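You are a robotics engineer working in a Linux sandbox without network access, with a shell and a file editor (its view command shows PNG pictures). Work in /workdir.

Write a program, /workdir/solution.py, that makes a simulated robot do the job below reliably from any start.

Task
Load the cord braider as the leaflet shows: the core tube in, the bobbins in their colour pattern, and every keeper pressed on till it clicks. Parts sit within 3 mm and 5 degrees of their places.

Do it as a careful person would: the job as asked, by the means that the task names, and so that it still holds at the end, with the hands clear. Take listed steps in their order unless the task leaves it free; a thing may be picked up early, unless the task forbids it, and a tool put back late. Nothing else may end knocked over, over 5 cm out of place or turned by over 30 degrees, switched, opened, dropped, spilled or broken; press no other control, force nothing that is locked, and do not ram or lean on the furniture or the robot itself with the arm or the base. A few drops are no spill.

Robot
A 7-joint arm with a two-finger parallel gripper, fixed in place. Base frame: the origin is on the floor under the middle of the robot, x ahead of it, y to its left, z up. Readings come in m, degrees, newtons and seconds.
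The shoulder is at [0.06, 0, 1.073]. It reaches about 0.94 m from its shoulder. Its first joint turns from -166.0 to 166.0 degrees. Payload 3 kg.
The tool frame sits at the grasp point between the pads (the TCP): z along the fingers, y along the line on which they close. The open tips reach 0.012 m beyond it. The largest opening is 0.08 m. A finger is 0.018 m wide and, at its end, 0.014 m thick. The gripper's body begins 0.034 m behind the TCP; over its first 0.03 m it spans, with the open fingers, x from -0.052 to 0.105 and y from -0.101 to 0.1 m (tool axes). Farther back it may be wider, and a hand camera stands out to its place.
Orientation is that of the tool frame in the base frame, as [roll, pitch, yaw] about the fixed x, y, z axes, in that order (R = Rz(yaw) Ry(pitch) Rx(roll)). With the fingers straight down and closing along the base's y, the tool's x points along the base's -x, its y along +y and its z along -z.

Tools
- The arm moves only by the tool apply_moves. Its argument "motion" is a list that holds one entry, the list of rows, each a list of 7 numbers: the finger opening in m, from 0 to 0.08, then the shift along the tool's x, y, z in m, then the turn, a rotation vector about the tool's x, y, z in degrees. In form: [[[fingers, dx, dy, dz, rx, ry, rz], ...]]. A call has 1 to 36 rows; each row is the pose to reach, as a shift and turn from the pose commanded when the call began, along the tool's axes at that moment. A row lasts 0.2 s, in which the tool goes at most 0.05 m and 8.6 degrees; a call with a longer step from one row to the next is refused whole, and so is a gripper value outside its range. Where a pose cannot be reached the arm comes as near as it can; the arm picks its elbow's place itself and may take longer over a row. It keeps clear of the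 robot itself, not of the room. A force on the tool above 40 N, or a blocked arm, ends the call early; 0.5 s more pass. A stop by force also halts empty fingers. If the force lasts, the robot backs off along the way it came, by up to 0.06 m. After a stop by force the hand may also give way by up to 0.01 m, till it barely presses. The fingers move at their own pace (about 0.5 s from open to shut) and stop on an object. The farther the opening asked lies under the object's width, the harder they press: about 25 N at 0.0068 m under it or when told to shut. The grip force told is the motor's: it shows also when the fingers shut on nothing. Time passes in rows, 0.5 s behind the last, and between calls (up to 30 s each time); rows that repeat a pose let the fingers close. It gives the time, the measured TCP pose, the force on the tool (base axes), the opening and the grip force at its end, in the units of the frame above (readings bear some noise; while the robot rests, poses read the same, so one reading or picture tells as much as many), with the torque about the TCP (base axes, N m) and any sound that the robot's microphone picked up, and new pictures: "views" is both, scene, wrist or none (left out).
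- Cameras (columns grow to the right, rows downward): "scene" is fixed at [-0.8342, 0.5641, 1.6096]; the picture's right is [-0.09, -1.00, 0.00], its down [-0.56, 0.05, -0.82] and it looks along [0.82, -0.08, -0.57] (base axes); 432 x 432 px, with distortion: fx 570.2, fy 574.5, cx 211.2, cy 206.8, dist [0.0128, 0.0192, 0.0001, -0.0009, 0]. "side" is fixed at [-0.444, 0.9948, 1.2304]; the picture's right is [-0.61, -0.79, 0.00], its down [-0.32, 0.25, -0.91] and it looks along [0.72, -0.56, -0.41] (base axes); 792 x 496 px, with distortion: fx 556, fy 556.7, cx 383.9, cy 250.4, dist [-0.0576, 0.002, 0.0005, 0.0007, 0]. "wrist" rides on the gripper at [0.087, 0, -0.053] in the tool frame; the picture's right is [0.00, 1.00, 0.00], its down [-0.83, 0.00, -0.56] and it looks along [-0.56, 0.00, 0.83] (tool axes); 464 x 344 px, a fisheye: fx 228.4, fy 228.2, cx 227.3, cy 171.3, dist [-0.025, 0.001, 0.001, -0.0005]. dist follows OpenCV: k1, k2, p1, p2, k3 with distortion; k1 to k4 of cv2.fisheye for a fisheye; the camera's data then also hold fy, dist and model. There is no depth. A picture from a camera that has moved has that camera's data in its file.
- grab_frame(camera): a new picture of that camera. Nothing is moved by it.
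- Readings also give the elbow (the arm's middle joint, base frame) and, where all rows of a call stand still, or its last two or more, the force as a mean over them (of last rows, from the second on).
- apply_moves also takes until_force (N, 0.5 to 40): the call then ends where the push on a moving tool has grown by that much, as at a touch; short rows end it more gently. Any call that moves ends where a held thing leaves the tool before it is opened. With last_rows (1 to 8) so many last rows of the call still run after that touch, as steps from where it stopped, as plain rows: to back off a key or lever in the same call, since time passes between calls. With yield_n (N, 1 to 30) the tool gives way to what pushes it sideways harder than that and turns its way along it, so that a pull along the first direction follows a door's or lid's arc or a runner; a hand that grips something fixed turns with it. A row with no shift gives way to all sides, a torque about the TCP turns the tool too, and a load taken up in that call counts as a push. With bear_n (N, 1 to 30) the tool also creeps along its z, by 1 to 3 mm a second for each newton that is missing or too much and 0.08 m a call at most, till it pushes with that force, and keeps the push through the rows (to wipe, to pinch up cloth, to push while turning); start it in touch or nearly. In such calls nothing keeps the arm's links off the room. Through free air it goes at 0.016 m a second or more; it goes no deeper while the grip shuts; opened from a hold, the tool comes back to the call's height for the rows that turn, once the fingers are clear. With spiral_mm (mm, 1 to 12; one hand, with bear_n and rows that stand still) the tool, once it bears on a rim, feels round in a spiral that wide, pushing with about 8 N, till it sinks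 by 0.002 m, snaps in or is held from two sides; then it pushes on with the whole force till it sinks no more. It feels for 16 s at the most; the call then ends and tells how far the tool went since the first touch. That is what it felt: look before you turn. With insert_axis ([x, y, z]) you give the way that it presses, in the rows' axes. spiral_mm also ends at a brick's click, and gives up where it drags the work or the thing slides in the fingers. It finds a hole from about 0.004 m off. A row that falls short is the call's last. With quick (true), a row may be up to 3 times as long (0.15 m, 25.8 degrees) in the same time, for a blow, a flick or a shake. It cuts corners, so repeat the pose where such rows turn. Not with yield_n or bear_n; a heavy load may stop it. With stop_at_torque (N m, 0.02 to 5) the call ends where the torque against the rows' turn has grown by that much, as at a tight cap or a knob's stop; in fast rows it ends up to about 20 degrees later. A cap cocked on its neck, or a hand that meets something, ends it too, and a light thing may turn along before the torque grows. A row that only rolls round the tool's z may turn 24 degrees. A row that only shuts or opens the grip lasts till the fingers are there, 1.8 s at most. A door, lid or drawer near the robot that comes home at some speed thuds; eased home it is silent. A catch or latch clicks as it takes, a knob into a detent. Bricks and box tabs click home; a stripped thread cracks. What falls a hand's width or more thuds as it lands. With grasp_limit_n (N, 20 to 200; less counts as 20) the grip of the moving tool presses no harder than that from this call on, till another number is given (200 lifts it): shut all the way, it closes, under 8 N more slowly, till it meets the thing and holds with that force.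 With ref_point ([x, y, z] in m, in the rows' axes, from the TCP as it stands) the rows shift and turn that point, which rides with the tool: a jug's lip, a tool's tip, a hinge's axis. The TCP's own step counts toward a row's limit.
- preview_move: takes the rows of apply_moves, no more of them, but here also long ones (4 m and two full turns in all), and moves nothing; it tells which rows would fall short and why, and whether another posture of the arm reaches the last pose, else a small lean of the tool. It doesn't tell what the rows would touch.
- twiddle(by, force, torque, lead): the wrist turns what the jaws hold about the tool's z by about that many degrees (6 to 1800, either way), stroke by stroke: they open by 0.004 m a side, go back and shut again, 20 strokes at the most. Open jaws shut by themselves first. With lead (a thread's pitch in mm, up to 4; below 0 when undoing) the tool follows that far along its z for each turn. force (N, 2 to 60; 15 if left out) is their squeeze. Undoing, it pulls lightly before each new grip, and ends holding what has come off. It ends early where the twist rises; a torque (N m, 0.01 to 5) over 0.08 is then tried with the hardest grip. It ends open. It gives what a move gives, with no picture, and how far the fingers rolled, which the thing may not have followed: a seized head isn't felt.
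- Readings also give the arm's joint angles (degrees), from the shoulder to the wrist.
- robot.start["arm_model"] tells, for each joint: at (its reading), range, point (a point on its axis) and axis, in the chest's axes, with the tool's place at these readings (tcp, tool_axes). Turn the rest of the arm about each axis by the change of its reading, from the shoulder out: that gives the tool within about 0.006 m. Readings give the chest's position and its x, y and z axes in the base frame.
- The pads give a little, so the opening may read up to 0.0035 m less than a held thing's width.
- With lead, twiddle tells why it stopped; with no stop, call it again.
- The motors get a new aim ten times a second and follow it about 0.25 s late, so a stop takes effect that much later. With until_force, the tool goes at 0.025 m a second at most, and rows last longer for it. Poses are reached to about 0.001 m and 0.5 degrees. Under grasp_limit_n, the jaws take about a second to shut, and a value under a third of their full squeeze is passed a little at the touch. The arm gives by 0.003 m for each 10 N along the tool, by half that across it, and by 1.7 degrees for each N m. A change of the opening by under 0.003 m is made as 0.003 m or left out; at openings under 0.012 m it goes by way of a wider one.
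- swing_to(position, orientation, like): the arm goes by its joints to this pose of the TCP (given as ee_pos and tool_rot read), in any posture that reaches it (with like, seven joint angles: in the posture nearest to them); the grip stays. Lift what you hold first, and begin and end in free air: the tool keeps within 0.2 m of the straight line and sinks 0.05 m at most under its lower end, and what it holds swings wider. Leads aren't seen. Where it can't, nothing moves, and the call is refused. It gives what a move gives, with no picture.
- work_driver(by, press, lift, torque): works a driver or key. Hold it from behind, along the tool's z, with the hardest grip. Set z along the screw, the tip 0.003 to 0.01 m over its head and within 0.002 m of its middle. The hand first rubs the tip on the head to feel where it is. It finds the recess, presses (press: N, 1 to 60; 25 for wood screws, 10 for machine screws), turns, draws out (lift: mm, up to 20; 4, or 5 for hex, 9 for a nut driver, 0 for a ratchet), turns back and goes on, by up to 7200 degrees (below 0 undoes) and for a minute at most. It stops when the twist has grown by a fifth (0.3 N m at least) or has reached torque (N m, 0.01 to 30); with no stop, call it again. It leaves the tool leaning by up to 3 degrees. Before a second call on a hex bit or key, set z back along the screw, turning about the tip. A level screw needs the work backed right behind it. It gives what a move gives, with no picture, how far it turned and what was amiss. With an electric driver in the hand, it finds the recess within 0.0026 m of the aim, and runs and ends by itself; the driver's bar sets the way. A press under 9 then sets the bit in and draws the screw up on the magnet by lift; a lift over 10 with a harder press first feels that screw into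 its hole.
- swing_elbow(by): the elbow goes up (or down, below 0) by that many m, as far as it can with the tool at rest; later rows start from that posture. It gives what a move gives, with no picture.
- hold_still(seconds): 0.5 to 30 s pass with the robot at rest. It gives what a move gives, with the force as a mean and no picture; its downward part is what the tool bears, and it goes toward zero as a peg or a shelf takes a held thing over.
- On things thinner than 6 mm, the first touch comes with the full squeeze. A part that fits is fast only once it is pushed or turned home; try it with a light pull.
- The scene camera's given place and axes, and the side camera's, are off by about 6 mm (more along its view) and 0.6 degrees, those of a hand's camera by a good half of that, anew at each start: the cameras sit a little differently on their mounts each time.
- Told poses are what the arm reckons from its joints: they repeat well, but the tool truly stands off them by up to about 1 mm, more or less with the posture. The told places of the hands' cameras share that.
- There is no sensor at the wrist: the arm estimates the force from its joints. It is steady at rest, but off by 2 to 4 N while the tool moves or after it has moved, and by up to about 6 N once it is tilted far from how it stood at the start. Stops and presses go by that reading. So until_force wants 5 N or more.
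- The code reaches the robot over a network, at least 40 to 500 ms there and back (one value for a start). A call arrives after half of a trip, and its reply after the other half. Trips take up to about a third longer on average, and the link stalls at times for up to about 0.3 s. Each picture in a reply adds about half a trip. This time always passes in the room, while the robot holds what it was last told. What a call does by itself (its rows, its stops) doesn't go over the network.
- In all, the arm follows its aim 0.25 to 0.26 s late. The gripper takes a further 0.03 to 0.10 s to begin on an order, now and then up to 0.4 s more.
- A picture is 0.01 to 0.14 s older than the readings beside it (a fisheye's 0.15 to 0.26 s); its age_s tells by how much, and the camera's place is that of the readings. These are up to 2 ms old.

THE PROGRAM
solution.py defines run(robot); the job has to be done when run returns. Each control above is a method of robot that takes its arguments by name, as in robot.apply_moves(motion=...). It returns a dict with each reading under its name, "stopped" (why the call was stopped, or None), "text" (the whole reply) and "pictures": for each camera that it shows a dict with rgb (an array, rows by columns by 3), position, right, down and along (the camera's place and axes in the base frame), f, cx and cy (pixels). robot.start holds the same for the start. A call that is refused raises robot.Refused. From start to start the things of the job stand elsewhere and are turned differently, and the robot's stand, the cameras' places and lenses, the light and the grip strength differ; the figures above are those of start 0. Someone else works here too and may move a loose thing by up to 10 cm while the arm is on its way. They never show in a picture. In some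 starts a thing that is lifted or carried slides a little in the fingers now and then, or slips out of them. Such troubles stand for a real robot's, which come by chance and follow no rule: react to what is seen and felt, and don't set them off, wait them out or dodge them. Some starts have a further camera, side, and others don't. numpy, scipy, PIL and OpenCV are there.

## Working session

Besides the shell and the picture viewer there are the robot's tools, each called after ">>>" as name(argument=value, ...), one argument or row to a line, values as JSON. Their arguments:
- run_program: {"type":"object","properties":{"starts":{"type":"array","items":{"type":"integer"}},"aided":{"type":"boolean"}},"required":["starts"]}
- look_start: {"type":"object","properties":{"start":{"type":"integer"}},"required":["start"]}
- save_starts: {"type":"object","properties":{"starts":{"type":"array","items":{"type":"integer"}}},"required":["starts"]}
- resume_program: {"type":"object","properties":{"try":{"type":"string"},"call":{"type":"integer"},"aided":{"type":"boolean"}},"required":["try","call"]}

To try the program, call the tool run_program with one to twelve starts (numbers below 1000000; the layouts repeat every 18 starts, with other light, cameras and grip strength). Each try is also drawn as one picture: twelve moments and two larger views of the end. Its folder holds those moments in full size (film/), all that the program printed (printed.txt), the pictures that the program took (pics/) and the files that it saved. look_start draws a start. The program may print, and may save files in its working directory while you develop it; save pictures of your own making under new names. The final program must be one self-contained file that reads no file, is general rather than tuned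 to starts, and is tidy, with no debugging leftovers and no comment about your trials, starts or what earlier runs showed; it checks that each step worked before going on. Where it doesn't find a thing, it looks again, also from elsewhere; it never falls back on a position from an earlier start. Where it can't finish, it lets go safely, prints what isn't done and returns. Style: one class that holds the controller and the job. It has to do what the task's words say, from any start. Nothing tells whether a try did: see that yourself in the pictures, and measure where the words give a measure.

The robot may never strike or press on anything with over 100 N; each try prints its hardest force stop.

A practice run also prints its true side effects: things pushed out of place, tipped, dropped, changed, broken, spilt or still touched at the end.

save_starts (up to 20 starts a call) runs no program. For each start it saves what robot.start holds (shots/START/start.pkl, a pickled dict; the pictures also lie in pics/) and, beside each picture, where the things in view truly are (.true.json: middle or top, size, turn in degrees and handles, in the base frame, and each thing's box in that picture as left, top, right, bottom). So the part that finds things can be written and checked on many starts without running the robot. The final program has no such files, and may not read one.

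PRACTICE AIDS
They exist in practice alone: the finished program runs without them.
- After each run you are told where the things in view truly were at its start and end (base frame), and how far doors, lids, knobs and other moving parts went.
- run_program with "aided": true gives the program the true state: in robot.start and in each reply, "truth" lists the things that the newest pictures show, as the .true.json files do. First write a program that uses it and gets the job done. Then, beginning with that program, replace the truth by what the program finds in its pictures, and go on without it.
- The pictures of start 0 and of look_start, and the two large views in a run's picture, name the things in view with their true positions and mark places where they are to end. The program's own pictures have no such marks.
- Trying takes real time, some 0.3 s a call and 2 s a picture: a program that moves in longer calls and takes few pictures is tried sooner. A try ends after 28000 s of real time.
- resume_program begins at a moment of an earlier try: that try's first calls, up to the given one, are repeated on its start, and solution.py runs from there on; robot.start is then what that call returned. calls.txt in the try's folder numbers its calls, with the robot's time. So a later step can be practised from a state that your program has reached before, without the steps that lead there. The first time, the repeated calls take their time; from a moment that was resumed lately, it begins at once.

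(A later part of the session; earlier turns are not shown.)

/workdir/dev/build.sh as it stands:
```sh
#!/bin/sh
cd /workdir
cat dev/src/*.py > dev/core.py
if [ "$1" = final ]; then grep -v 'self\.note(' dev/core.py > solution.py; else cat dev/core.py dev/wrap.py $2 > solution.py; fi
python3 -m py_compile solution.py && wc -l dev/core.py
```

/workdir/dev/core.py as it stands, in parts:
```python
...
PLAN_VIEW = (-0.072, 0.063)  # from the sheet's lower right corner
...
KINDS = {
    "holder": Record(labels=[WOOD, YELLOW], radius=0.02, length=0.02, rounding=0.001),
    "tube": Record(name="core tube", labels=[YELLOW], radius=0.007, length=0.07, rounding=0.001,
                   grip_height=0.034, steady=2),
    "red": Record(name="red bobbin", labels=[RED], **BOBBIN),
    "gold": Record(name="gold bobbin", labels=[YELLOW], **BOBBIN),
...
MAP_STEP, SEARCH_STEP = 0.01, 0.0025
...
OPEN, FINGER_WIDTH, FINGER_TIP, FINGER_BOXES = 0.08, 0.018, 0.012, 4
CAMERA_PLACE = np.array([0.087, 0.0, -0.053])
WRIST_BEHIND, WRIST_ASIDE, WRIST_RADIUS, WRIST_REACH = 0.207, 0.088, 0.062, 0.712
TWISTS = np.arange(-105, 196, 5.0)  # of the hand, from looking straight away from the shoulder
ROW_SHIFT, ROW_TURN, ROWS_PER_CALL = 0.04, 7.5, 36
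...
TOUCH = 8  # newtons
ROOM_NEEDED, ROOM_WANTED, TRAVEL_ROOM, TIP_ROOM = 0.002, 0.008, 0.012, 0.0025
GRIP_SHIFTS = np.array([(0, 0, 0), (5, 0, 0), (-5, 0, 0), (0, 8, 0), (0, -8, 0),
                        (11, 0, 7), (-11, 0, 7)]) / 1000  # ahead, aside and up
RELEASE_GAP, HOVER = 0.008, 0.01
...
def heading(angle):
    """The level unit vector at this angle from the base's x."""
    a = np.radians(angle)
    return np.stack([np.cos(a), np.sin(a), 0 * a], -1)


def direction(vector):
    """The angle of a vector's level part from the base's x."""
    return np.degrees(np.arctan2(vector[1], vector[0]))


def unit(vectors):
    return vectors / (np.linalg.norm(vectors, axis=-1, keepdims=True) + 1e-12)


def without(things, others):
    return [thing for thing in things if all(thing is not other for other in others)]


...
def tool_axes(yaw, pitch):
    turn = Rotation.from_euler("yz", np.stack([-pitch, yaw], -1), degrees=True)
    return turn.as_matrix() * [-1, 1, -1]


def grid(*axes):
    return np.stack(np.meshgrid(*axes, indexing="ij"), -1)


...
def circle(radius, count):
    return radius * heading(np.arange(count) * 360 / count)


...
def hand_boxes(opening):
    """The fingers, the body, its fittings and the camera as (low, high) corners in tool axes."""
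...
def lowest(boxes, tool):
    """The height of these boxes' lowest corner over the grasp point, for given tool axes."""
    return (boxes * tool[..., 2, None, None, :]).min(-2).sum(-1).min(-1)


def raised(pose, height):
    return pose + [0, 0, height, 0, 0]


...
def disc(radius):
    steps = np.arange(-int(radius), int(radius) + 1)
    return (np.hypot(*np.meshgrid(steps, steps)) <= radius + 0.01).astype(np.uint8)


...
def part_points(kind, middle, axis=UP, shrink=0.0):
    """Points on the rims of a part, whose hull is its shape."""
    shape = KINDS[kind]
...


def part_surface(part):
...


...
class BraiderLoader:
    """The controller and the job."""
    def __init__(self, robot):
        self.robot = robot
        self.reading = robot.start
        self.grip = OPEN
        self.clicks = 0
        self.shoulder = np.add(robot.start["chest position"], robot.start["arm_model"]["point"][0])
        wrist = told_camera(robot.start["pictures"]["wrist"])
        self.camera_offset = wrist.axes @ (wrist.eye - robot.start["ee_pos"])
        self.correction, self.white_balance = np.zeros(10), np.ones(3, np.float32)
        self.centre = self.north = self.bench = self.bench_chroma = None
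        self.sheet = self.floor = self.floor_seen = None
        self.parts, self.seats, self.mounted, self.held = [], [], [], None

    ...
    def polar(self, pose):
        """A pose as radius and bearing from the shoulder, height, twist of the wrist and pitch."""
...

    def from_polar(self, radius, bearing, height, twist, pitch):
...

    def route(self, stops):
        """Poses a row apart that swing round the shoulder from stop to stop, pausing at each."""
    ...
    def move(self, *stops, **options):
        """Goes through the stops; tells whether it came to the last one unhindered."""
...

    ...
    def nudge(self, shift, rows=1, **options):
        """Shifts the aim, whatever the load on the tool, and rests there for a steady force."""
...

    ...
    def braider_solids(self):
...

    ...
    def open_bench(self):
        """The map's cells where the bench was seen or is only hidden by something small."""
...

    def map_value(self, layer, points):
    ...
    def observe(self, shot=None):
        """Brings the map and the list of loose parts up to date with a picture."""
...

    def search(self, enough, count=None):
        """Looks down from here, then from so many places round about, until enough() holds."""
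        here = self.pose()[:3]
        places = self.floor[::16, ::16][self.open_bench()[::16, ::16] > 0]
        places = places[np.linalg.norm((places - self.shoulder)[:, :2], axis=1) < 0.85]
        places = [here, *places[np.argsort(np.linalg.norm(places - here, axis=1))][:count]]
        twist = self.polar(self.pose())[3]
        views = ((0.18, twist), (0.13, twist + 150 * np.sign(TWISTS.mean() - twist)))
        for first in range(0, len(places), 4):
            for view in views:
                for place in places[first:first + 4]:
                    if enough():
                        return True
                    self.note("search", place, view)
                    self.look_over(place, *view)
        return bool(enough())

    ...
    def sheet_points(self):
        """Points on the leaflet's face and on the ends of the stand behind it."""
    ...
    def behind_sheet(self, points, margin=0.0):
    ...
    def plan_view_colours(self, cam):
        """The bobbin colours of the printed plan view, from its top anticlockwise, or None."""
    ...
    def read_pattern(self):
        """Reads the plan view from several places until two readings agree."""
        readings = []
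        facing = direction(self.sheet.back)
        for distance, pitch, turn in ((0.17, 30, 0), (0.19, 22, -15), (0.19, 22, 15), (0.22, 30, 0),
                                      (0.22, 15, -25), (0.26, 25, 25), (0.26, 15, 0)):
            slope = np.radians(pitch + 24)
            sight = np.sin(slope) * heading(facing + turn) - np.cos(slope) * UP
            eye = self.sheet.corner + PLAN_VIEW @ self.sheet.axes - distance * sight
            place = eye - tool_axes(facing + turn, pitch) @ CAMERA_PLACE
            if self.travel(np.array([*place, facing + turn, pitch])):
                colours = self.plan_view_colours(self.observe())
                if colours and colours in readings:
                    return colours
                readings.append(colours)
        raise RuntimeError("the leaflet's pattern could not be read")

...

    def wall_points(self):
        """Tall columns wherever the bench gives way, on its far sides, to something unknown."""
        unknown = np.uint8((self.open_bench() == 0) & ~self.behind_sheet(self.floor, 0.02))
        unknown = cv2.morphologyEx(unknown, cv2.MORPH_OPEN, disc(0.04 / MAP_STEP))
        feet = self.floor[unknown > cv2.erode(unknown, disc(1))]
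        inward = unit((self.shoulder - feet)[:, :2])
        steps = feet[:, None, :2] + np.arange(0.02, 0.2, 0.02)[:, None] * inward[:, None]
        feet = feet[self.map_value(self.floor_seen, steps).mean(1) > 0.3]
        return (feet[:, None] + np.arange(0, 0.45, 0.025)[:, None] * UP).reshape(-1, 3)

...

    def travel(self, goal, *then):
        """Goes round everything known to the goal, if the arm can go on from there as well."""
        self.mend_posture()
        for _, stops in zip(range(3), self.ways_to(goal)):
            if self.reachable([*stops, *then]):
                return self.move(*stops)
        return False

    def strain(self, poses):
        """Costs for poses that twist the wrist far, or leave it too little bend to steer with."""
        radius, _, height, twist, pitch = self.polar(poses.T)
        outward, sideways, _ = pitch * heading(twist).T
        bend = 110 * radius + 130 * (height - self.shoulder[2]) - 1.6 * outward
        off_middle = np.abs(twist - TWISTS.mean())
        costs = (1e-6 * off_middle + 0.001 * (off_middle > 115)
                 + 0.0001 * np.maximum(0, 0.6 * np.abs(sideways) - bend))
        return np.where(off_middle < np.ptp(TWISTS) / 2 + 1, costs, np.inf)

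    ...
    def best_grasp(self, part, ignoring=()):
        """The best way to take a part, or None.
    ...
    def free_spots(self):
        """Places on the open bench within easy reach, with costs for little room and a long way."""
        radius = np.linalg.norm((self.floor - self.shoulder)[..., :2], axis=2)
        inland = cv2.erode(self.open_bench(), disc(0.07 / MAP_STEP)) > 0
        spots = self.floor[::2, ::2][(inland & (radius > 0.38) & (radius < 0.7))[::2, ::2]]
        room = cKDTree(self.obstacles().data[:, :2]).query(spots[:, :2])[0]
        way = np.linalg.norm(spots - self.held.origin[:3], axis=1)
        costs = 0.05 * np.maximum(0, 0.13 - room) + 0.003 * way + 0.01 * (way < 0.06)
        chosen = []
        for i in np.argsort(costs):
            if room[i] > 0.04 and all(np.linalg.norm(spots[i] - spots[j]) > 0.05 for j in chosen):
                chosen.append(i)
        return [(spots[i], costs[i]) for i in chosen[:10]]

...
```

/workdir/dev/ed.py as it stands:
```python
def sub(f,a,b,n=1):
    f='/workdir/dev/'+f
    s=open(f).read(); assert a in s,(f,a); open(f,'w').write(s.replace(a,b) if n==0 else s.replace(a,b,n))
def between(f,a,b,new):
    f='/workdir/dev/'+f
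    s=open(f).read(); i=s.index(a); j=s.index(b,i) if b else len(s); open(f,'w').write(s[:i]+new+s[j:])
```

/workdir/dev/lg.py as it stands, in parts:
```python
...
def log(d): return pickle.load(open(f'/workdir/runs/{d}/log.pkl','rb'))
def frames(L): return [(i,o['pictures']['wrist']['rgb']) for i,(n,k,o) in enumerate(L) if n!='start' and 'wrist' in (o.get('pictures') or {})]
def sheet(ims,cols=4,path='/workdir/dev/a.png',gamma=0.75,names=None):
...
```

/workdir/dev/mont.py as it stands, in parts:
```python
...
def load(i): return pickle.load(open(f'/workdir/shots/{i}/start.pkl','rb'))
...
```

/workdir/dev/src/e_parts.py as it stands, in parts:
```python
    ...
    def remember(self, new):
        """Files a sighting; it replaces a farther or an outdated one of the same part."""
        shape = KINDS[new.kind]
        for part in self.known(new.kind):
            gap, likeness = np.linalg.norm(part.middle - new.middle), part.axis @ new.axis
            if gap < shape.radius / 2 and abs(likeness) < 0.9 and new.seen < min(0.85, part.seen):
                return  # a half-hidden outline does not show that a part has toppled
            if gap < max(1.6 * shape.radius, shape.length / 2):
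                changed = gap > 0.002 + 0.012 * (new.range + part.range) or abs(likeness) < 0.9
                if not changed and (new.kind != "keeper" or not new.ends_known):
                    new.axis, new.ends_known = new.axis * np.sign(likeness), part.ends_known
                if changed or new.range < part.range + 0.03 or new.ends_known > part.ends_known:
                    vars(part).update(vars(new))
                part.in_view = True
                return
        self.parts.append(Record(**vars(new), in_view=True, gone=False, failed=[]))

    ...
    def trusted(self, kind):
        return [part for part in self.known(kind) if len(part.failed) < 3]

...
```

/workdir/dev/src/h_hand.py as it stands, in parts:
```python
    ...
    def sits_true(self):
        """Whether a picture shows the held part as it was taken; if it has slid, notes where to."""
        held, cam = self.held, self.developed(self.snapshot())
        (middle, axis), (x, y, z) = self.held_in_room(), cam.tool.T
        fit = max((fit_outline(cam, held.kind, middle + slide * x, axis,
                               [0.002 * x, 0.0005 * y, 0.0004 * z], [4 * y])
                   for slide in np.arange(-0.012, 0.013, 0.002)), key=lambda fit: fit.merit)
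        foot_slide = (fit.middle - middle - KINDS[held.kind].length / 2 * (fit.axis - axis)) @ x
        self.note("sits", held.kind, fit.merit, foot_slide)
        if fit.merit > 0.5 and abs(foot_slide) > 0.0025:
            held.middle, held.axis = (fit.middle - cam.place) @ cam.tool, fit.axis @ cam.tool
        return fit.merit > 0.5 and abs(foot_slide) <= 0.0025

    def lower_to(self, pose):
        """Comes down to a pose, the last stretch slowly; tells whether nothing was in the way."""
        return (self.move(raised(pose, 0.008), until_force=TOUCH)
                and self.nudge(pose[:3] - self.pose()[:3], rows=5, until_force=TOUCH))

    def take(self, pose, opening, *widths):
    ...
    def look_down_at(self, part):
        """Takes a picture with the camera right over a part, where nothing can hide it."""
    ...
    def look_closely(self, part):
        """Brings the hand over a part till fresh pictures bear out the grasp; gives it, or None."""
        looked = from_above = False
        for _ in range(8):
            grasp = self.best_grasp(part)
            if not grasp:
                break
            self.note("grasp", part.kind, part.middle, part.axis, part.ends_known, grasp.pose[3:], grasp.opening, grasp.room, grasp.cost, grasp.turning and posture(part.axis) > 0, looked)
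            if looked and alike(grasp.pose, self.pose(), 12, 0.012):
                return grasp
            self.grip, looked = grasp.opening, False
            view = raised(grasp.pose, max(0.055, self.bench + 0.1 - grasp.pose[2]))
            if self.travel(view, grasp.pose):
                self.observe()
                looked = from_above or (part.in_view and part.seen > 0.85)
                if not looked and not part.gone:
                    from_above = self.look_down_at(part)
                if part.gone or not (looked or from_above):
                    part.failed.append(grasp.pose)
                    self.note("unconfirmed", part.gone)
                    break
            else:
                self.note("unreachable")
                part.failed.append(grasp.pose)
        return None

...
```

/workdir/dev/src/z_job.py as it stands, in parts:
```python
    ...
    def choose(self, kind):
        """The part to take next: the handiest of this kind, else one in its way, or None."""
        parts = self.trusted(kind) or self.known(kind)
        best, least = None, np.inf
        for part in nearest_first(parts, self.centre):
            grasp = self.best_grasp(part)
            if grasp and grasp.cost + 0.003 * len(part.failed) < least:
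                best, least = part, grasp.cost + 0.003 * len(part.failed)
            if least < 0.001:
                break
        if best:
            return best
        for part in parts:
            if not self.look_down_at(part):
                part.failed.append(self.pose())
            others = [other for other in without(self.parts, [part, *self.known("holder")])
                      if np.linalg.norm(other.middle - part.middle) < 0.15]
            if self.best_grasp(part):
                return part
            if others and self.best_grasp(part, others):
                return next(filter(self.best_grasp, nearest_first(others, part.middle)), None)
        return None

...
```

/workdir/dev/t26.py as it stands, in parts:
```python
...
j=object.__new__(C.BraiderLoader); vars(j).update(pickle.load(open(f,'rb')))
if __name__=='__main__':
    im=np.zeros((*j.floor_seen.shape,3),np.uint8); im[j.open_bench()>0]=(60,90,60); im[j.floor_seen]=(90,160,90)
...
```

```bash
cd /workdir/dev && cp -r src src_021 && cp core.py core_021.py && python3 - <<'E'
from ed import *
sub('src/a_head.py','''WRIST_BEHIND, WRIST_ASIDE, WRIST_RADIUS, WRIST_REACH = 0.207, 0.088, 0.062, 0.712
''','''WRIST_BEHIND, WRIST_ASIDE, WRIST_RADIUS = 0.207, 0.088, 0.062
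WRIST_NEAREST, WRIST_FARTHEST = 0.215, 0.712  # from the shoulder
''')
sub('src/a_head.py','''ROOM_NEEDED, ROOM_WANTED, TRAVEL_ROOM, TIP_ROOM = 0.002, 0.008, 0.012, 0.0025
''','''ROOM_NEEDED, ROOM_WANTED, TRAVEL_ROOM, TIP_ROOM = 0.002, 0.008, 0.012, 0.0025
SLIDE_ALLOWED = 0.0035
''')
between('src/g_plan.py','    def wall_points(self):','    def travel(self','''    def wall_distances(self):
        """A map of how far it is to where the bench gives way, on its far sides, to the unknown."""
        unknown = np.uint8((self.open_bench() == 0) & ~self.behind_sheet(self.floor, 0.02))
        unknown = cv2.morphologyEx(unknown, cv2.MORPH_OPEN, disc(0.04 / MAP_STEP))
        inward = unit((self.shoulder - self.floor) * [1, 1, 0])
        bench_before = np.mean([self.map_value(self.floor_seen, self.floor + step * inward)
                                for step in np.arange(0.02, 0.2, 0.02)], 0) > 0.3
        walls = unknown & cv2.dilate(unknown & bench_before, disc(0.06 / MAP_STEP))
        return (cv2.distanceTransform(1 - walls, cv2.DIST_L2, 5) - 0.5) * MAP_STEP

    def obstacles(self, ignoring=()):
        loose = [part_surface(part) for part in without(self.parts, ignoring)]
        points = np.vstack([self.sheet_points(), *self.braider_solids(), *loose])
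        return Record(things=cKDTree(points), walls=self.wall_distances())

    def wrist_balls(self, pose):
        """The middles of balls that make up the wrist: its centre, its sides and the forearm."""
        fingers = tool_axes(*pose[3:])[:, 2]
        flange = pose[:3] - WRIST_BEHIND * fingers
        hinge = unit(np.cross(fingers, (self.shoulder - flange) * [1, 1, 0]))
        wrist = flange + WRIST_ASIDE * np.cross(hinge, fingers)
        forearm = self.shoulder - wrist
        return wrist + np.array([0 * hinge, -0.07 * hinge, 0.07 * hinge, 0.12 * forearm])

    def wall_gap(self, pose, boxes, obstacles):
        corners = boxes[:, grid(*[(0, 1)] * 3), range(3)].reshape(-1, 3) @ tool_axes(*pose[3:]).T
        return min(self.map_value(obstacles.walls, pose[:3] + corners).min(),
                   self.map_value(obstacles.walls, self.wrist_balls(pose)).min() - WRIST_RADIUS)

    def clearance(self, pose, boxes, obstacles):
        """How far the wrist and these boxes on the tool stay off things; negative out of reach."""
        place, tool, balls = pose[:3], tool_axes(*pose[3:]), self.wrist_balls(pose)
        reach = balls[0] - self.shoulder
        if np.linalg.norm(reach[:2]) < WRIST_NEAREST or np.linalg.norm(reach) > WRIST_FARTHEST:
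            return -1
        room = min(place[2] + lowest(boxes[FINGER_BOXES:], tool) - self.bench,
                   min(*obstacles.things.query(balls)[0], *balls[:, 2] - self.bench) - WRIST_RADIUS)
        if room < 0:
            return room
        x, y, z = local = np.float32(tool.T @ obstacles.things.data.T - (place @ tool)[:, None])
        near = local[:, (np.abs(x) < 0.14) & (np.abs(y) < 0.13) & (np.abs(z + 0.1) < 0.2)]
        low, high = np.float32(boxes).transpose(1, 0, 2)[..., None]
        beyond = np.maximum(np.maximum(low - near, near - high), 0)
        return min(room, np.sqrt((beyond ** 2).sum(1).min(initial=1)),
                   self.wall_gap(pose, boxes, obstacles))

    def ways_to(self, goal):
        """Routes up, across and down to the goal that keep clear, the lowest first.

        They may pass as close to a wall as their ends lie.
        """
        start, obstacles = self.pose(), self.obstacles()
        boxes = hand_boxes(max(self.grip, self.reading["opening"]))
        if self.held:
            shape = part_points(self.held.kind, self.held.middle, self.held.axis)
            boxes = np.vstack([boxes, [[shape.min(0), shape.max(0)]]])
        gap = min(self.wall_gap(end, boxes, obstacles) for end in (start, goal))
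        obstacles.walls += max(0, TRAVEL_ROOM + 0.001 - gap)
        hanging = KINDS[self.held.kind].length if self.held else FINGER_TIP
        least = max(start[2], goal[2], self.bench + KINDS["tube"].length + TRAVEL_ROOM + hanging)
        for height in least + np.arange(0, 0.2, 0.025):
            first, last = raised(start, height - start[2]), raised(goal, height - goal[2])
            at_ease = [self.from_polar(0.46, *self.polar(end)[1:]) for end in (first, last)]
            for across in ([first, last], [first, *at_ease, last]):
                if all(self.clearance(pose, boxes, obstacles) > TRAVEL_ROOM
                       for pose in self.route(across)):
                    yield [*across, goal]

''')
sub('src/g_plan.py','''    def strain(self, poses):''','''    def view_from(self, pose):
        """Observes from a pose that is well clear of things; gives the picture, or None."""
        self.grip = OPEN
        clear = self.clearance(pose, hand_boxes(OPEN), self.obstacles()) > 1.5 * TRAVEL_ROOM
        return self.observe() if clear and self.travel(pose) else None

    def strain(self, poses):''')
sub('src/g_plan.py','''        room = cKDTree(self.obstacles().data[:, :2]).query(spots[:, :2])[0]
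''','''        obstacles = self.obstacles()
        room = np.minimum(cKDTree(obstacles.things.data[:, :2]).query(spots[:, :2])[0],
                          self.map_value(obstacles.walls, spots))
''')
sub('src/f_leaflet.py','''            if self.travel(np.array([*place, facing + turn, pitch])):
                colours = self.plan_view_colours(self.observe())
                if colours and colours in readings:
                    return colours
                readings.append(colours)
''','''            cam = self.view_from(np.array([*place, facing + turn, pitch]))
            colours = cam and self.plan_view_colours(cam)
            if colours and colours in readings:
                return colours
            readings.append(colours)
''')
between('src/e_parts.py','        self.grip = OPEN\n        for pull in','    def search(','''        return any(self.view_from(self.from_polar(np.clip(radius - pull, 0.35, 0.70 - pull), bearing,
                                                  self.centre[2] + height, np.clip(twist, -80, 170), -10))
                   for pull in (0, 0.06, 0.12))

''')
E
grep -n "def look_over" -A9 src/e_parts.py
```

```text
196:    def look_over(self, place, height, twist):
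197-        """Looks down from this height over the gears at a place, or from as near as it can."""
198-        radius, bearing, *_ = self.polar(np.array([*place, 0, 0]))
199-        return any(self.view_from(self.from_polar(np.clip(radius - pull, 0.35, 0.70 - pull), bearing,
200-                                                  self.centre[2] + height, np.clip(twist, -80, 170), -10))
201-                   for pull in (0, 0.06, 0.12))
202-
203-    def search(self, enough, count=None):
204-        """Looks down from here, then from so many places round about, until enough() holds."""
205-        here = self.pose()[:3]
```

```bash
cd /workdir/dev && python3 - <<'E'
from ed import *
between('src/e_parts.py','        return any(self.view_from(self.from_polar(np.clip','    def search(','''        view = bearing, self.centre[2] + height, np.clip(twist, -80, 170), -10
        for radius in np.arange(np.clip(radius, 0.35, 0.70), 0.345, -0.06)[:3]:
            if self.view_from(self.from_polar(radius, *view)):
                return

''')
sub('src/e_parts.py','in_view=True, gone=False, failed=[]))','in_view=True, gone=False, failed=[], doubts=0))')
sub('src/e_parts.py','if len(part.failed) < 3]','if part.doubts < 2]')
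sub('src/z_job.py','''            if not self.look_down_at(part):
                part.failed.append(self.pose())
''','''            part.doubts += not self.look_down_at(part)
''')
sub('src/h_hand.py','''        if not grasp:
            return False
        view = self.pose()''','''        if not grasp:
            part.doubts += 1
            return False
        view = self.pose()''')
sub('src/h_hand.py','''        """Comes down to a pose, the last stretch slowly; tells whether nothing was in the way."""
        return (self.move(raised(pose, 0.008), until_force=TOUCH)
                and self.nudge(pose[:3] - self.pose()[:3], rows=5, until_force=TOUCH))
''','''        """Comes down to a pose, the last stretch slowly; tells whether it got there unhindered."""
        return (self.move(raised(pose, 0.008), until_force=TOUCH)
                and self.nudge(pose[:3] - self.pose()[:3], rows=5, until_force=TOUCH)
                and np.linalg.norm((self.pose() - pose)[:3]) < 0.004)
''')
sub('src/h_hand.py','''        if fit.merit > 0.5 and abs(foot_slide) > 0.0025:
            held.middle, held.axis = (fit.middle - cam.place) @ cam.tool, fit.axis @ cam.tool
        return fit.merit > 0.5 and abs(foot_slide) <= 0.0025
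''','''        seen, slid = fit.merit > 0.45, abs(foot_slide) > SLIDE_ALLOWED
        if seen and slid:
            held.middle, held.axis = (fit.middle - cam.place) @ cam.tool, fit.axis @ cam.tool
        return seen and not slid
''')
E
sh build.sh dev; export OMP_NUM_THREADS=1; timeout 500 python3 t25.py 2>&1 | tail -30
```

```text
1521 dev/core.py
('bob', -9, 0, 0) 48 merit 0.71 0.87 middle -11.4 -9.3 -8.4 foot -10.2 -8.4 -7.1
('bob', -3, 0, 0) 48 merit 0.71 0.87 middle -5.4 -3.3 -2.4 foot -4.2 -2.4 -1.1
('bob', 0, 0, -5) 48 merit 0.73 0.87 middle -4.0 -2.2 -1.3 foot -4.5 -2.9 -1.5
('bob', 0, 0, 0) 48 merit 0.74 0.86 middle -2.3 -0.3 0.6 foot -1.2 0.6 1.9
('bob', 0, 0, 5) 48 merit 0.74 0.86 middle -2.3 1.5 2.7 foot -1.2 4.2 5.5
('bob', 0, 0, 15) 48 merit 0.50 0.74 middle -4.5 6.1 7.7 foot -4.9 10.8 12.5
('bob', 0, 2.5, 0) 48 merit 0.54 0.73 middle -2.1 1.2 4.4 foot -1.7 1.1 3.9
('bob', 3, 0, 0) 48 merit 0.71 0.87 middle 0.6 2.7 3.6 foot 1.8 3.6 4.9
('bob', 9, 0, 0) 48 merit 0.71 0.87 middle 6.6 8.7 9.6 foot 7.8 9.6 10.9
('keeper', -9, 0, 0) 48 merit 0.63 0.84 middle -9.9 -8.9 -7.7 foot -10.8 -9.8 -8.9
('keeper', -3, 0, 0) 48 merit 0.63 0.84 middle -3.9 -2.9 -1.7 foot -4.8 -3.8 -2.9
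('keeper', 0, 0, -5) 48 merit 0.56 0.80 middle -1.4 -0.5 0.7 foot -2.7 -1.9 -0.6
('keeper', 0, 0, 0) 48 merit 0.61 0.83 middle -0.8 0.1 1.1 foot -1.6 -0.8 0.0
('keeper', 0, 0, 5) 48 merit 0.63 0.86 middle 0.1 0.7 2.1 foot -0.4 0.2 1.2
('keeper', 0, 0, 15) 48 merit 0.64 0.87 middle 1.2 2.1 3.5 foot 1.2 2.1 3.1
('keeper', 0, 2.5, 0) 48 merit 0.70 0.89 middle 1.7 2.7 4.3 foot 1.6 2.8 4.1
('keeper', 3, 0, 0) 48 merit 0.63 0.84 middle 2.1 3.1 4.3 foot 1.2 2.2 3.1
('keeper', 9, 0, 0) 48 merit 0.63 0.84 middle 8.1 9.1 10.3 foot 7.2 8.2 9.1
('tube', -9, 0, 0) 6 merit 0.85 0.88 middle -10.6 -9.9 -9.7 foot -10.1 -9.5 -9.3
('tube', -3, 0, 0) 6 merit 0.85 0.88 middle -4.6 -3.9 -3.7 foot -4.1 -3.5 -3.3
('tube', 0, 0, -5) 6 merit 0.85 0.87 middle -6.9 -3.9 -3.3 foot -6.8 -6.4 -6.1
('tube', 0, 0, 0) 6 merit 0.86 0.88 middle -1.5 -0.9 -0.6 foot -1.1 -0.4 -0.2
('tube', 0, 0, 5) 6 merit 0.82 0.84 middle 0.4 2.5 4.9 foot 0.8 5.1 5.6
('tube', 0, 0, 15) 6 merit 0.69 0.77 middle 6.1 8.7 10.0 foot 8.4 10.3 13.4
('tube', 0, 2.5, 0) 6 merit 0.72 0.81 middle -0.9 0.1 2.2 foot 0.5 1.0 1.4
('tube', 3, 0, 0) 6 merit 0.85 0.88 middle 1.4 2.1 2.3 foot 1.9 2.5 2.7
('tube', 9, 0, 0) 6 merit 0.85 0.88 middle 7.4 8.1 8.3 foot 7.9 8.5 8.7
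```

```bash
cd /workdir/dev && cat > t29.py <<'E'
from lg import *
import core as C, core_021 as O, copy, time
S={**pickle.load(open('sv1.pkl','rb')),**pickle.load(open('sv2.pkl','rb'))}
def mk(M,s):
    M.BraiderLoader.note=lambda *a:None
    j=object.__new__(M.BraiderLoader); vars(j).update(copy.deepcopy(s))
    for p in j.parts: p.doubts=0
    return j
if __name__=='__main__':
  ims=[]; T=[0,0]
  for d,(s,t,i) in S.items():
    j,o=mk(C,s),mk(O,s); out=[]
    for p,q in zip(j.parts,o.parts):
        if p.kind=='holder': continue
        t0=time.time(); a=j.best_grasp(p); t1=time.time(); b=o.best_grasp(q); T[0]+=t1-t0; T[1]+=time.time()-t1
        f=lambda g:g and (np.round(g.pose[3:]).tolist(),round(float(g.room),4),round(float(g.cost),4))
        if (a is None)!=(b is None) or (a and abs(a.cost-b.cost)>0.0002): out.append(f'{p.kind} r {j.polar(np.r_[p.middle,0,0])[0]:.3f} new {f(a)} old {f(b)}')
        if a:
            view=C.raised(a.pose,max(0.055,j.bench+0.1-a.pose[2])); j.grip=a.opening
            w=next(j.ways_to(view),None)
            if w is None or len(w)>3: out.append(f'{p.kind} way {w and np.round(w,2).tolist()}')
    obs=j.obstacles(); facing=C.direction(j.sheet.back); R=[]
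    for distance,pitch,turn in ((0.17, 30, 0), (0.19, 22, -15), (0.19, 22, 15), (0.22, 30, 0),(0.22, 15, -25), (0.26, 25, 25), (0.26, 15, 0)):
        slope=np.radians(pitch+24); sight=np.sin(slope)*C.heading(facing+turn)-np.cos(slope)*C.UP
        eye=j.sheet.corner+C.PLAN_VIEW@j.sheet.axes-distance*sight; place=eye-C.tool_axes(facing+turn,pitch)@C.CAMERA_PLACE
        R.append(round(float(j.clearance(np.array([*place,facing+turn,pitch]),C.hand_boxes(C.OPEN),obs)),3))
    print(d,R,*out,sep='\n    ' if out else ' ')
    im=np.zeros((*j.floor_seen.shape,3),np.uint8); im[j.open_bench()>0]=(60,90,60); im[j.floor_seen]=(90,160,90); im[obs.walls<=0]=(0,0,200)
    px=lambda p:tuple(np.round(((np.array(p)[:2]-j.floor[0,0,:2])/C.MAP_STEP)).astype(int)[::-1].tolist())
    for p in j.sheet_points(): cv2.circle(im,px(p),0,(255,255,255),-1)
    for p in j.parts: cv2.circle(im,px(p.middle),1,(0,255,255),-1)
    cv2.circle(im,px(j.centre),13,(255,200,0),1); cv2.circle(im,px(j.shoulder),3,(255,0,255),-1)
    im=np.ascontiguousarray(im[::-1,::-1]); cv2.putText(im,d[-2:],(2,12),0,0.45,(255,255,255)); ims.append(im)
  print(T)
  cv2.imwrite('a.png',cv2.resize(np.vstack([np.hstack(ims[i:i+6]) for i in range(0,30,6)]),None,fx=1.3,fy=1.3,interpolation=cv2.INTER_AREA))
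E
export OMP_NUM_THREADS=1; timeout 570 python3 t29.py
```

```text
021_start53
    [0.06, 0.054, 0.055, 0.083, 0.061, 0.113, 0.121]
    keeper r 0.291 new ([20.0, -5.0], 0.0175, 0.0018) old ([25.0, 0.0], 0.0234, 0.001)
    red way None
    red way None
021_start54 [0.06, 0.055, 0.055, 0.11, 0.061, 0.113, 0.121]
021_start55 [0.018, 0.051, 0.055, 0.061, 0.061, 0.091, 0.121]
021_start56
    [0.06, 0.055, 0.055, 0.11, 0.061, 0.113, 0.121]
    red way None
    red way None
021_start57
    [0.06, 0.055, 0.055, 0.11, 0.061, 0.113, 0.121]
    red way None
021_start58 [0.06, 0.055, 0.055, 0.11, 0.061, 0.113, 0.121]
021_start59
    [0.06, 0.055, 0.055, 0.11, 0.061, 0.113, 0.121]
    white way None
    keeper way [[0.03, 0.7, 1.0, 44.92, -9.9], [0.04, 0.46, 1.0, 44.92, -9.9], [0.46, 0.22, 1.0, 63.41, 10.0], [0.78, 0.39, 1.0, 63.41, 10.0], [0.78, 0.39, 0.84, 63.41, 10.0]]
021_start60
    [0.06, 0.055, 0.055, 0.11, 0.061, 0.113, 0.121]
    white way None
021_start61
    [0.06, 0.055, 0.055, 0.11, 0.061, 0.113, 0.121]
    red r 0.296 new ([-56.0, -5.0], 0.0215, 0.0018) old ([-56.0, 0.0], 0.0296, 0.0006)
021_start62 [0.06, 0.055, 0.055, 0.11, 0.061, 0.113, 0.121]
021_start63
    [0.06, 0.055, 0.055, 0.11, 0.061, 0.113, 0.121]
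    gold way None
021_start64
    [0.06, 0.055, 0.055, 0.11, 0.061, 0.113, 0.121]
    gold way None
019_start47 [0.06, 0.055, 0.055, 0.11, 0.061, 0.113, 0.121]
019_start48
    [0.06, 0.055, 0.055, 0.11, 0.061, 0.113, 0.121]
    red way [[0.14, 0.7, 1.0, 44.66, -10.2], [0.11, 0.46, 1.0, 44.66, -10.2], [0.24, 0.42, 1.0, 227.32, -30.0], [0.4, 0.8, 1.0, 227.32, -30.0], [0.4, 0.8, 0.84, 227.32, -30.0]]
019_start49
    [0.034, 0.051, 0.055, 0.065, 0.061, 0.1, 0.121]
    gold way None
018_start35
    [0.06, 0.054, 0.055, 0.083, 0.061, 0.113, 0.121]
    keeper r 0.292 new ([20.0, -5.0], 0.0172, 0.0018) old ([25.0, 0.0], 0.0231, 0.001)
    red way None
    red way None
018_start36 [0.06, 0.055, 0.055, 0.11, 0.061, 0.113, 0.121]
018_start37 [0.019, 0.051, 0.055, 0.06, 0.061, 0.092, 0.121]
018_start38
    [0.06, 0.055, 0.055, 0.11, 0.061, 0.113, 0.121]
    gold way None
    red way None
    red way None
018_start39
    [0.06, 0.055, 0.055, 0.11, 0.061, 0.113, 0.121]
    red way None
018_start40 [0.06, 0.055, 0.055, 0.11, 0.061, 0.113, 0.121]
018_start41
    [0.06, 0.055, 0.055, 0.11, 0.061, 0.113, 0.121]
    white way None
    keeper way [[0.03, 0.7, 1.0, 45.12, -9.9], [0.04, 0.46, 1.0, 45.12, -9.9], [0.46, 0.22, 1.0, 58.43, 10.0], [0.78, 0.39, 1.0, 58.43, 10.0], [0.78, 0.39, 0.84, 58.43, 10.0]]
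018_start42
    [0.06, 0.055, 0.055, 0.11, 0.061, 0.113, 0.121]
    white way None
018_start43
    [0.06, 0.055, 0.055, 0.11, 0.061, 0.113, 0.121]
    red r 0.297 new ([-56.0, -5.0], 0.0212, 0.0018) old ([-56.0, 0.0], 0.0292, 0.0006)
018_start44 [0.06, 0.055, 0.055, 0.11, 0.061, 0.113, 0.121]
018_start45
    [0.06, 0.055, 0.055, 0.11, 0.061, 0.113, 0.121]
    gold way None
018_start46
    [0.06, 0.055, 0.055, 0.11, 0.061, 0.113, 0.121]
    gold way None
019_start50 [0.052, 0.055, 0.055, 0.063, 0.061, 0.113, 0.121]
019_start51 [0.06, 0.055, 0.055, 0.11, 0.061, 0.113, 0.121]
019_start52
    [0.06, 0.055, 0.055, 0.05, 0.061, 0.099, 0.121]
    red way [[0.55, 0.5, 1.0, -0.35, -10.0], [0.38, 0.33, 1.0, -0.35, -10.0], [0.35, 0.36, 1.0, 210.59, -25.0], [0.6, 0.66, 1.0, 210.59, -25.0], [0.6, 0.66, 0.84, 210.59, -25.0]]
[66.96492385864258, 57.00133442878723]
```

View /workdir/dev/a.png

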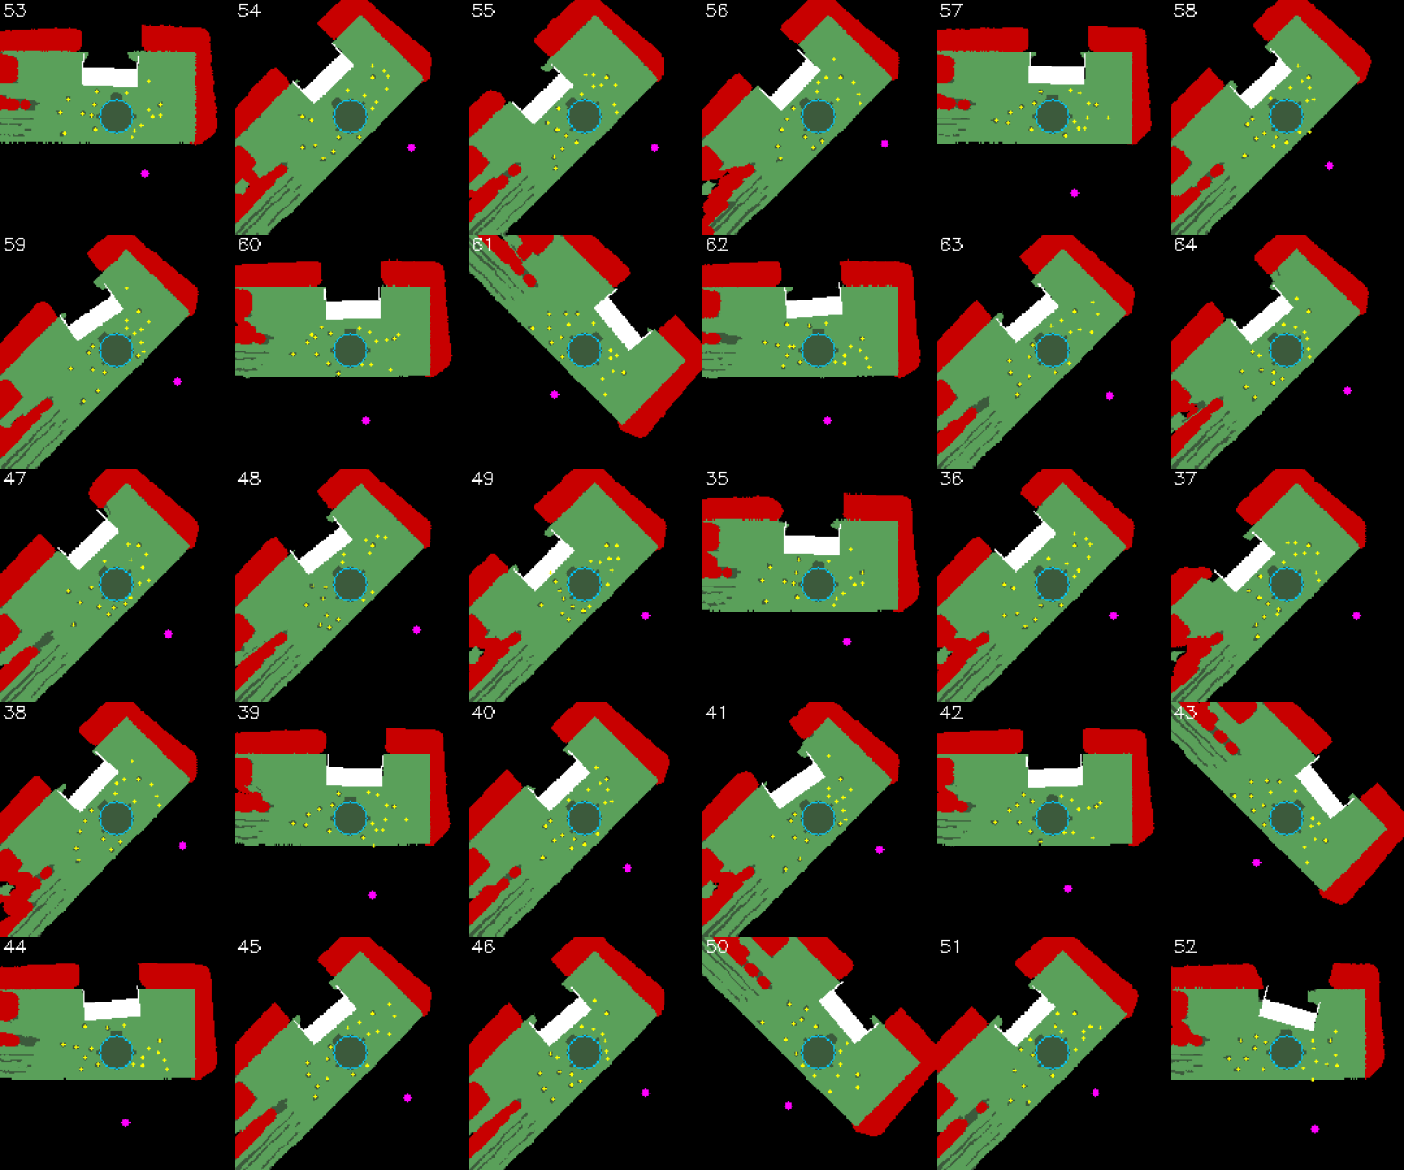

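```bash
cd /workdir/dev && sed -i 's/unknown & bench_before, disc(0.06/unknown \& bench_before, disc(0.12/' src/g_plan.py && sh build.sh dev && cat > t30.py <<'E'
from t29 import *
for d in ['021_start53','021_start56','021_start57','021_start59','021_start60','021_start63','018_start38','019_start49','018_start42']:
    s=S[d][0]; j,o=mk(C,s),mk(O,s); obs=j.obstacles()
    for p in j.parts:
        if p.kind in('holder','keeper'): continue
        a=j.best_grasp(p)
        if not a: continue
        view=C.raised(a.pose,max(0.055,j.bench+0.1-a.pose[2])); j.grip=o.grip=a.opening
        w=next(j.ways_to(view),None)
        if w is None:
            wo=next(o.ways_to(view),None); B=C.hand_boxes(a.opening)
            print(d,p.kind,np.round(j.polar(view),2),'old',wo and np.round(wo[0][2],2),[round(float(j.clearance(C.raised(view,z-view[2]),B,obs)),3) for z in (a.pose[2],0.85,0.88,0.91,0.95,1.0,1.05)],'gap %.3f'%j.wall_gap(view,B,obs))
from t26 import *
E
sed -i '$d' t30.py; cat >> t30.py <<'E'
j=mk(C,pickle.load(open('state_021_start53_595.pkl','rb'))); obs=j.obstacles()
for tw in (-80,-40,0,20,60,100,140,170):
    print(tw,[round(float(j.clearance(j.from_polar(r,-46.8,0.963,tw,-10),C.hand_boxes(0.08),obs)),3) for r in (0.49,0.43,0.37)])
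E
export OMP_NUM_THREADS=1; python3 t30.py
```

```text
1521 dev/core.py
021_start53 red [ 0.8  54.44  0.84 45.    5.  ] old None [0.006, 0.046, 0.076, 0.176, 0.176, -1.0, -1.0] gap 0.176
021_start53 red [ 0.82 45.93  0.84 30.   10.  ] old None [0.006, 0.045, 0.075, 0.153, 0.229, -1.0, -1.0] gap 0.243
021_start56 red [ 0.82 91.58  0.84 45.   10.  ] old None [0.006, 0.045, 0.075, 0.138, 0.198, -1.0, -1.0] gap 0.198
021_start56 red [ 0.81 98.4   0.84 35.    5.  ] old None [0.006, 0.046, 0.076, 0.153, 0.153, -1.0, -1.0] gap 0.153
021_start57 red [ 0.79 38.7   0.84 75.    0.  ] old None [0.006, 0.047, 0.076, 0.204, 0.224, -1.0, -1.0] gap 0.224
021_start59 white [ 0.83 82.8   0.84 20.   10.  ] old None [0.006, 0.046, 0.076, 0.195, 0.202, -1.0, -1.0] gap 0.202
021_start60 white [ 0.79 25.32  0.84  5.    0.  ] old None [0.006, 0.047, 0.071, 0.084, 0.103, -1.0, -1.0] gap 0.250
021_start63 gold [ 0.81 70.72  0.84 40.    5.  ] old None [0.006, 0.046, 0.076, 0.2, 0.218, -1.0, -1.0] gap 0.218
018_start38 gold [ 0.79 82.54  0.84 45.    0.  ] old None [0.006, 0.047, 0.077, 0.197, 0.231, -1.0, -1.0] gap 0.259
018_start38 red [ 0.81 91.59  0.84 45.   10.  ] old None [0.006, 0.046, 0.076, 0.14, 0.197, -1.0, -1.0] gap 0.197
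018_start38 red [ 0.81 98.4   0.84 40.    5.  ] old None [0.006, 0.046, 0.076, 0.146, 0.146, -1.0, -1.0] gap 0.146
019_start49 gold [ 0.81 84.01  0.84 30.    5.  ] old None [0.006, 0.046, 0.076, 0.202, 0.209, -1.0, -1.0] gap 0.209
018_start42 white [ 0.79 25.32  0.84  5.    0.  ] old None [0.006, 0.047, 0.07, 0.083, 0.102, -1.0, -1.0] gap 0.252
-80 [-0.067, -0.041, -0.005]
-40 [-0.067, -0.065, -0.005]
0 [-0.047, -0.067, -0.018]
20 [-0.037, -0.067, -0.018]
60 [-0.034, -0.063, -0.006]
100 [-0.049, -0.041, -0.005]
140 [-0.067, -0.019, 0.006]
170 [-0.065, -0.008, -0.005]
```

```bash
cd /workdir/dev && sed -i 's/unknown & bench_before, disc(0.12/unknown \& bench_before, disc(0.08/' src/g_plan.py && python3 - <<'E'
from ed import *
sub('src/g_plan.py','''        least = max(start[2], goal[2], self.bench + KINDS["tube"].length + TRAVEL_ROOM + hanging)
        for height in least + np.arange(0, 0.2, 0.025):
            first, last = raised(start, height - start[2]), raised(goal, height - goal[2])
''','''        least = max(goal[2], self.bench + KINDS["tube"].length + TRAVEL_ROOM + hanging)
        for height in least + np.arange(0, 0.22, 0.025):
            first, last = raised(start, max(0, height - start[2])), raised(goal, height - goal[2])
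''')
E
sh build.sh dev; export OMP_NUM_THREADS=1; python3 t30.py; python3 - <<'E'
from lg import *
L=log('021_start53')
for i,(n,k,o) in enumerate(L):
    if o.get('stopped') and 'held' not in o['stopped']: print(i,o['ee_pos'],o['tool_rot'],o['wrist_force'],o['stopped'][:100])
E
```

```text
1521 dev/core.py
-80 [-0.057, -0.005, 0.001]
-40 [-0.067, -0.029, -0.002]
0 [-0.047, -0.042, -0.005]
20 [-0.037, -0.041, -0.0]
60 [-0.034, -0.021, 0.011]
100 [-0.04, -0.005, 0.002]
140 [-0.038, -0.005, 0.007]
170 [-0.032, -0.005, 0.026]
596 [0.3562, -0.3152, 1.0837] [179.0, -10.5, -56.6] [0.2, 1.1, -0.8] stopped in row 24: the force on the tool passed its limit at 40 N (the readings are from after the s
981 [0.3841, -0.3064, 1.139] [179.9, -10.1, 70.1] [1.1, -0.5, -0.3] stopped in row 9: the arm was blocked; the commanded pose is now the measured one
983 [0.4419, -0.305, 1.1661] [179.9, -10.4, 74.1] [0.2, -1.5, -0.6] stopped in row 5: the arm was blocked; the commanded pose is now the measured one
```

```bash
cd /workdir/dev && python3 - <<'E'
from lg import *
L=log('021_start53')
P=L[0][2]['pictures']; print(P.keys())
ims=[cv2.resize(P['scene']['rgb'][:,:,::-1],None,fx=1.6,fy=1.6)]
f=cv2.imread('../runs/021_start53/film/10_1494s.png'); print(f.shape); ims.append(cv2.resize(f,(int(f.shape[1]*ims[0].shape[0]/f.shape[0]),ims[0].shape[0])))
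cv2.imwrite('a.png',np.hstack(ims))
for i in (595,596,980,981,982,983): print(i,L[i][0],L[i][2].get('ee_pos'),L[i][2].get('elbow'),L[i][2].get('joint angles'),L[i][2].get('t'))
print(L[596][2]['text'][:600])
E
```

```text
dict_keys(['scene', 'wrist', 'side'])
(400, 640, 3)
595 preview_move None None None None
596 apply_moves [0.3562, -0.3152, 1.0837] [-0.0181, 0.0102, 1.3898] [-26.6, -27.2, -18.2, 145.7, -14.9, 51.2, -158.5] 1031.2
980 preview_move None None None None
981 apply_moves [0.3841, -0.3064, 1.139] [0.0237, -0.0131, 1.3968] [-25.6, -18.6, -19.1, 126.8, 3.4, 74.9, 65.2] 1691.3
982 preview_move None None None None
983 apply_moves [0.4419, -0.305, 1.1661] [0.066, -0.0298, 1.398] [-22.9, -11.0, -17.8, 115.8, 6.3, 78.9, 64.2] 1694.4
t: 1031.2
ee_pos: [0.3562, -0.3152, 1.0837]
tool_rot: [179.0, -10.5, -56.6]
wrist_force: [0.2, 1.1, -0.8]
torque: [0.0, -0.03, -0.01]
opening: 0.0801
finger_force: 0.0
joint angles: [-26.6, -27.2, -18.2, 145.7, -14.9, 51.2, -158.5]
elbow: [-0.0181, 0.0102, 1.3898]
joints allow a turn about the tool's z of: [330.0, -80.0]
chest position: [-0.0, 0.0, 1.073]
chest axes: [[1.0, 0.0, 0.0], [0.0, 1.0, -0.0001], [0.0, 0.0001, 1.0]]
stops so far: 1, the hardest at 40 N
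stopped in row 24: the force on the tool passed its limit at 40 N (the readings are from after the stop); the commanded pose is now th
```

View /workdir/dev/a.png

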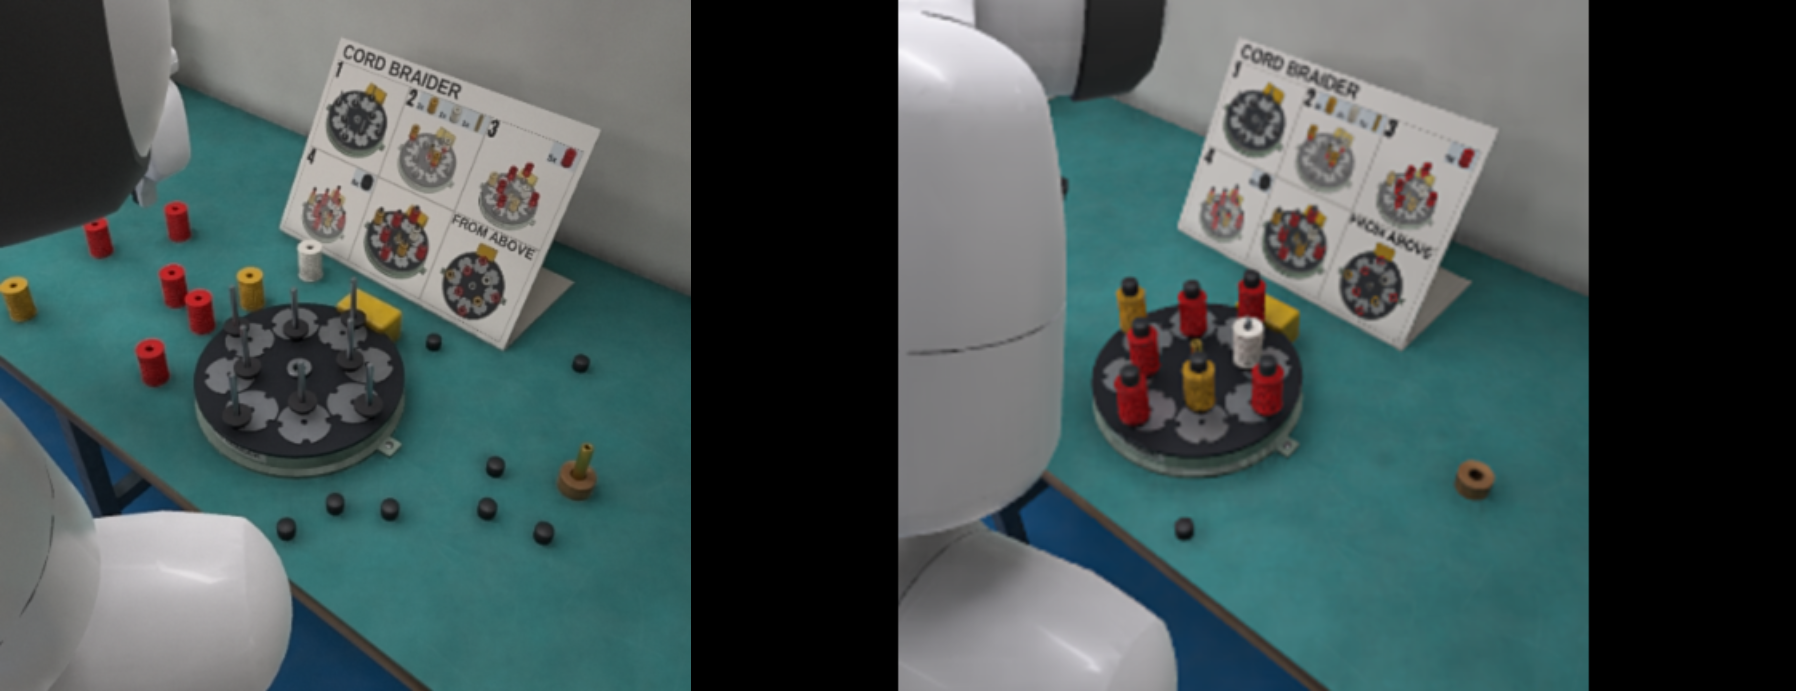

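```bash
cd /workdir/dev && cat > t31.py <<'E'
from t29 import *
L=log('021_start53')
j=mk(C,pickle.load(open('state_021_start53_595.pkl','rb'))); obs=j.obstacles()
for i in (596,981,983):
    j.reading=L[i][2]; p=j.pose(); B=C.hand_boxes(0.08)
    corners=p[:3]+B[:,C.grid(*[(0,1)]*3),range(3)].reshape(-1,3)@C.tool_axes(*p[3:]).T
    print(i,np.round(p,3),'gap %.3f'%j.wall_gap(p,B,obs),'min y corners %.3f'%corners[:,1].min(),'balls',np.round(j.wrist_balls(p)[:,1]-0.062,3))
print([ (round(y,2),round(float(j.map_value(obs.walls,np.array([[0.42,y,0]]))[0]),3)) for y in np.arange(-0.42,-0.33,0.01)])
ims=[(i,im) for i,im in frames(L) if 590<i<625]
sheet([im for i,im in ims[:6]],3,names=[i for i,im in ims[:6]])
E
python3 t31.py
```

```text
596 [   0.356   -0.315    1.084 -236.782  -10.503] gap -0.005 min y corners -0.411 balls [-0.284 -0.333 -0.235 -0.257]
981 [   0.384   -0.306    1.139 -109.918  -10.1  ] gap -0.036 min y corners -0.409 balls [-0.339 -0.385 -0.292 -0.305]
983 [   0.442   -0.305    1.166 -105.918  -10.4  ] gap -0.034 min y corners -0.408 balls [-0.344 -0.395 -0.294 -0.311]
[(np.float64(-0.42), -0.005), (np.float64(-0.41), -0.005), (np.float64(-0.4), -0.005), (np.float64(-0.39), 0.005), (np.float64(-0.38), 0.015), (np.float64(-0.37), 0.025), (np.float64(-0.36), 0.035), (np.float64(-0.35), 0.045), (np.float64(-0.34), 0.055)]
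```

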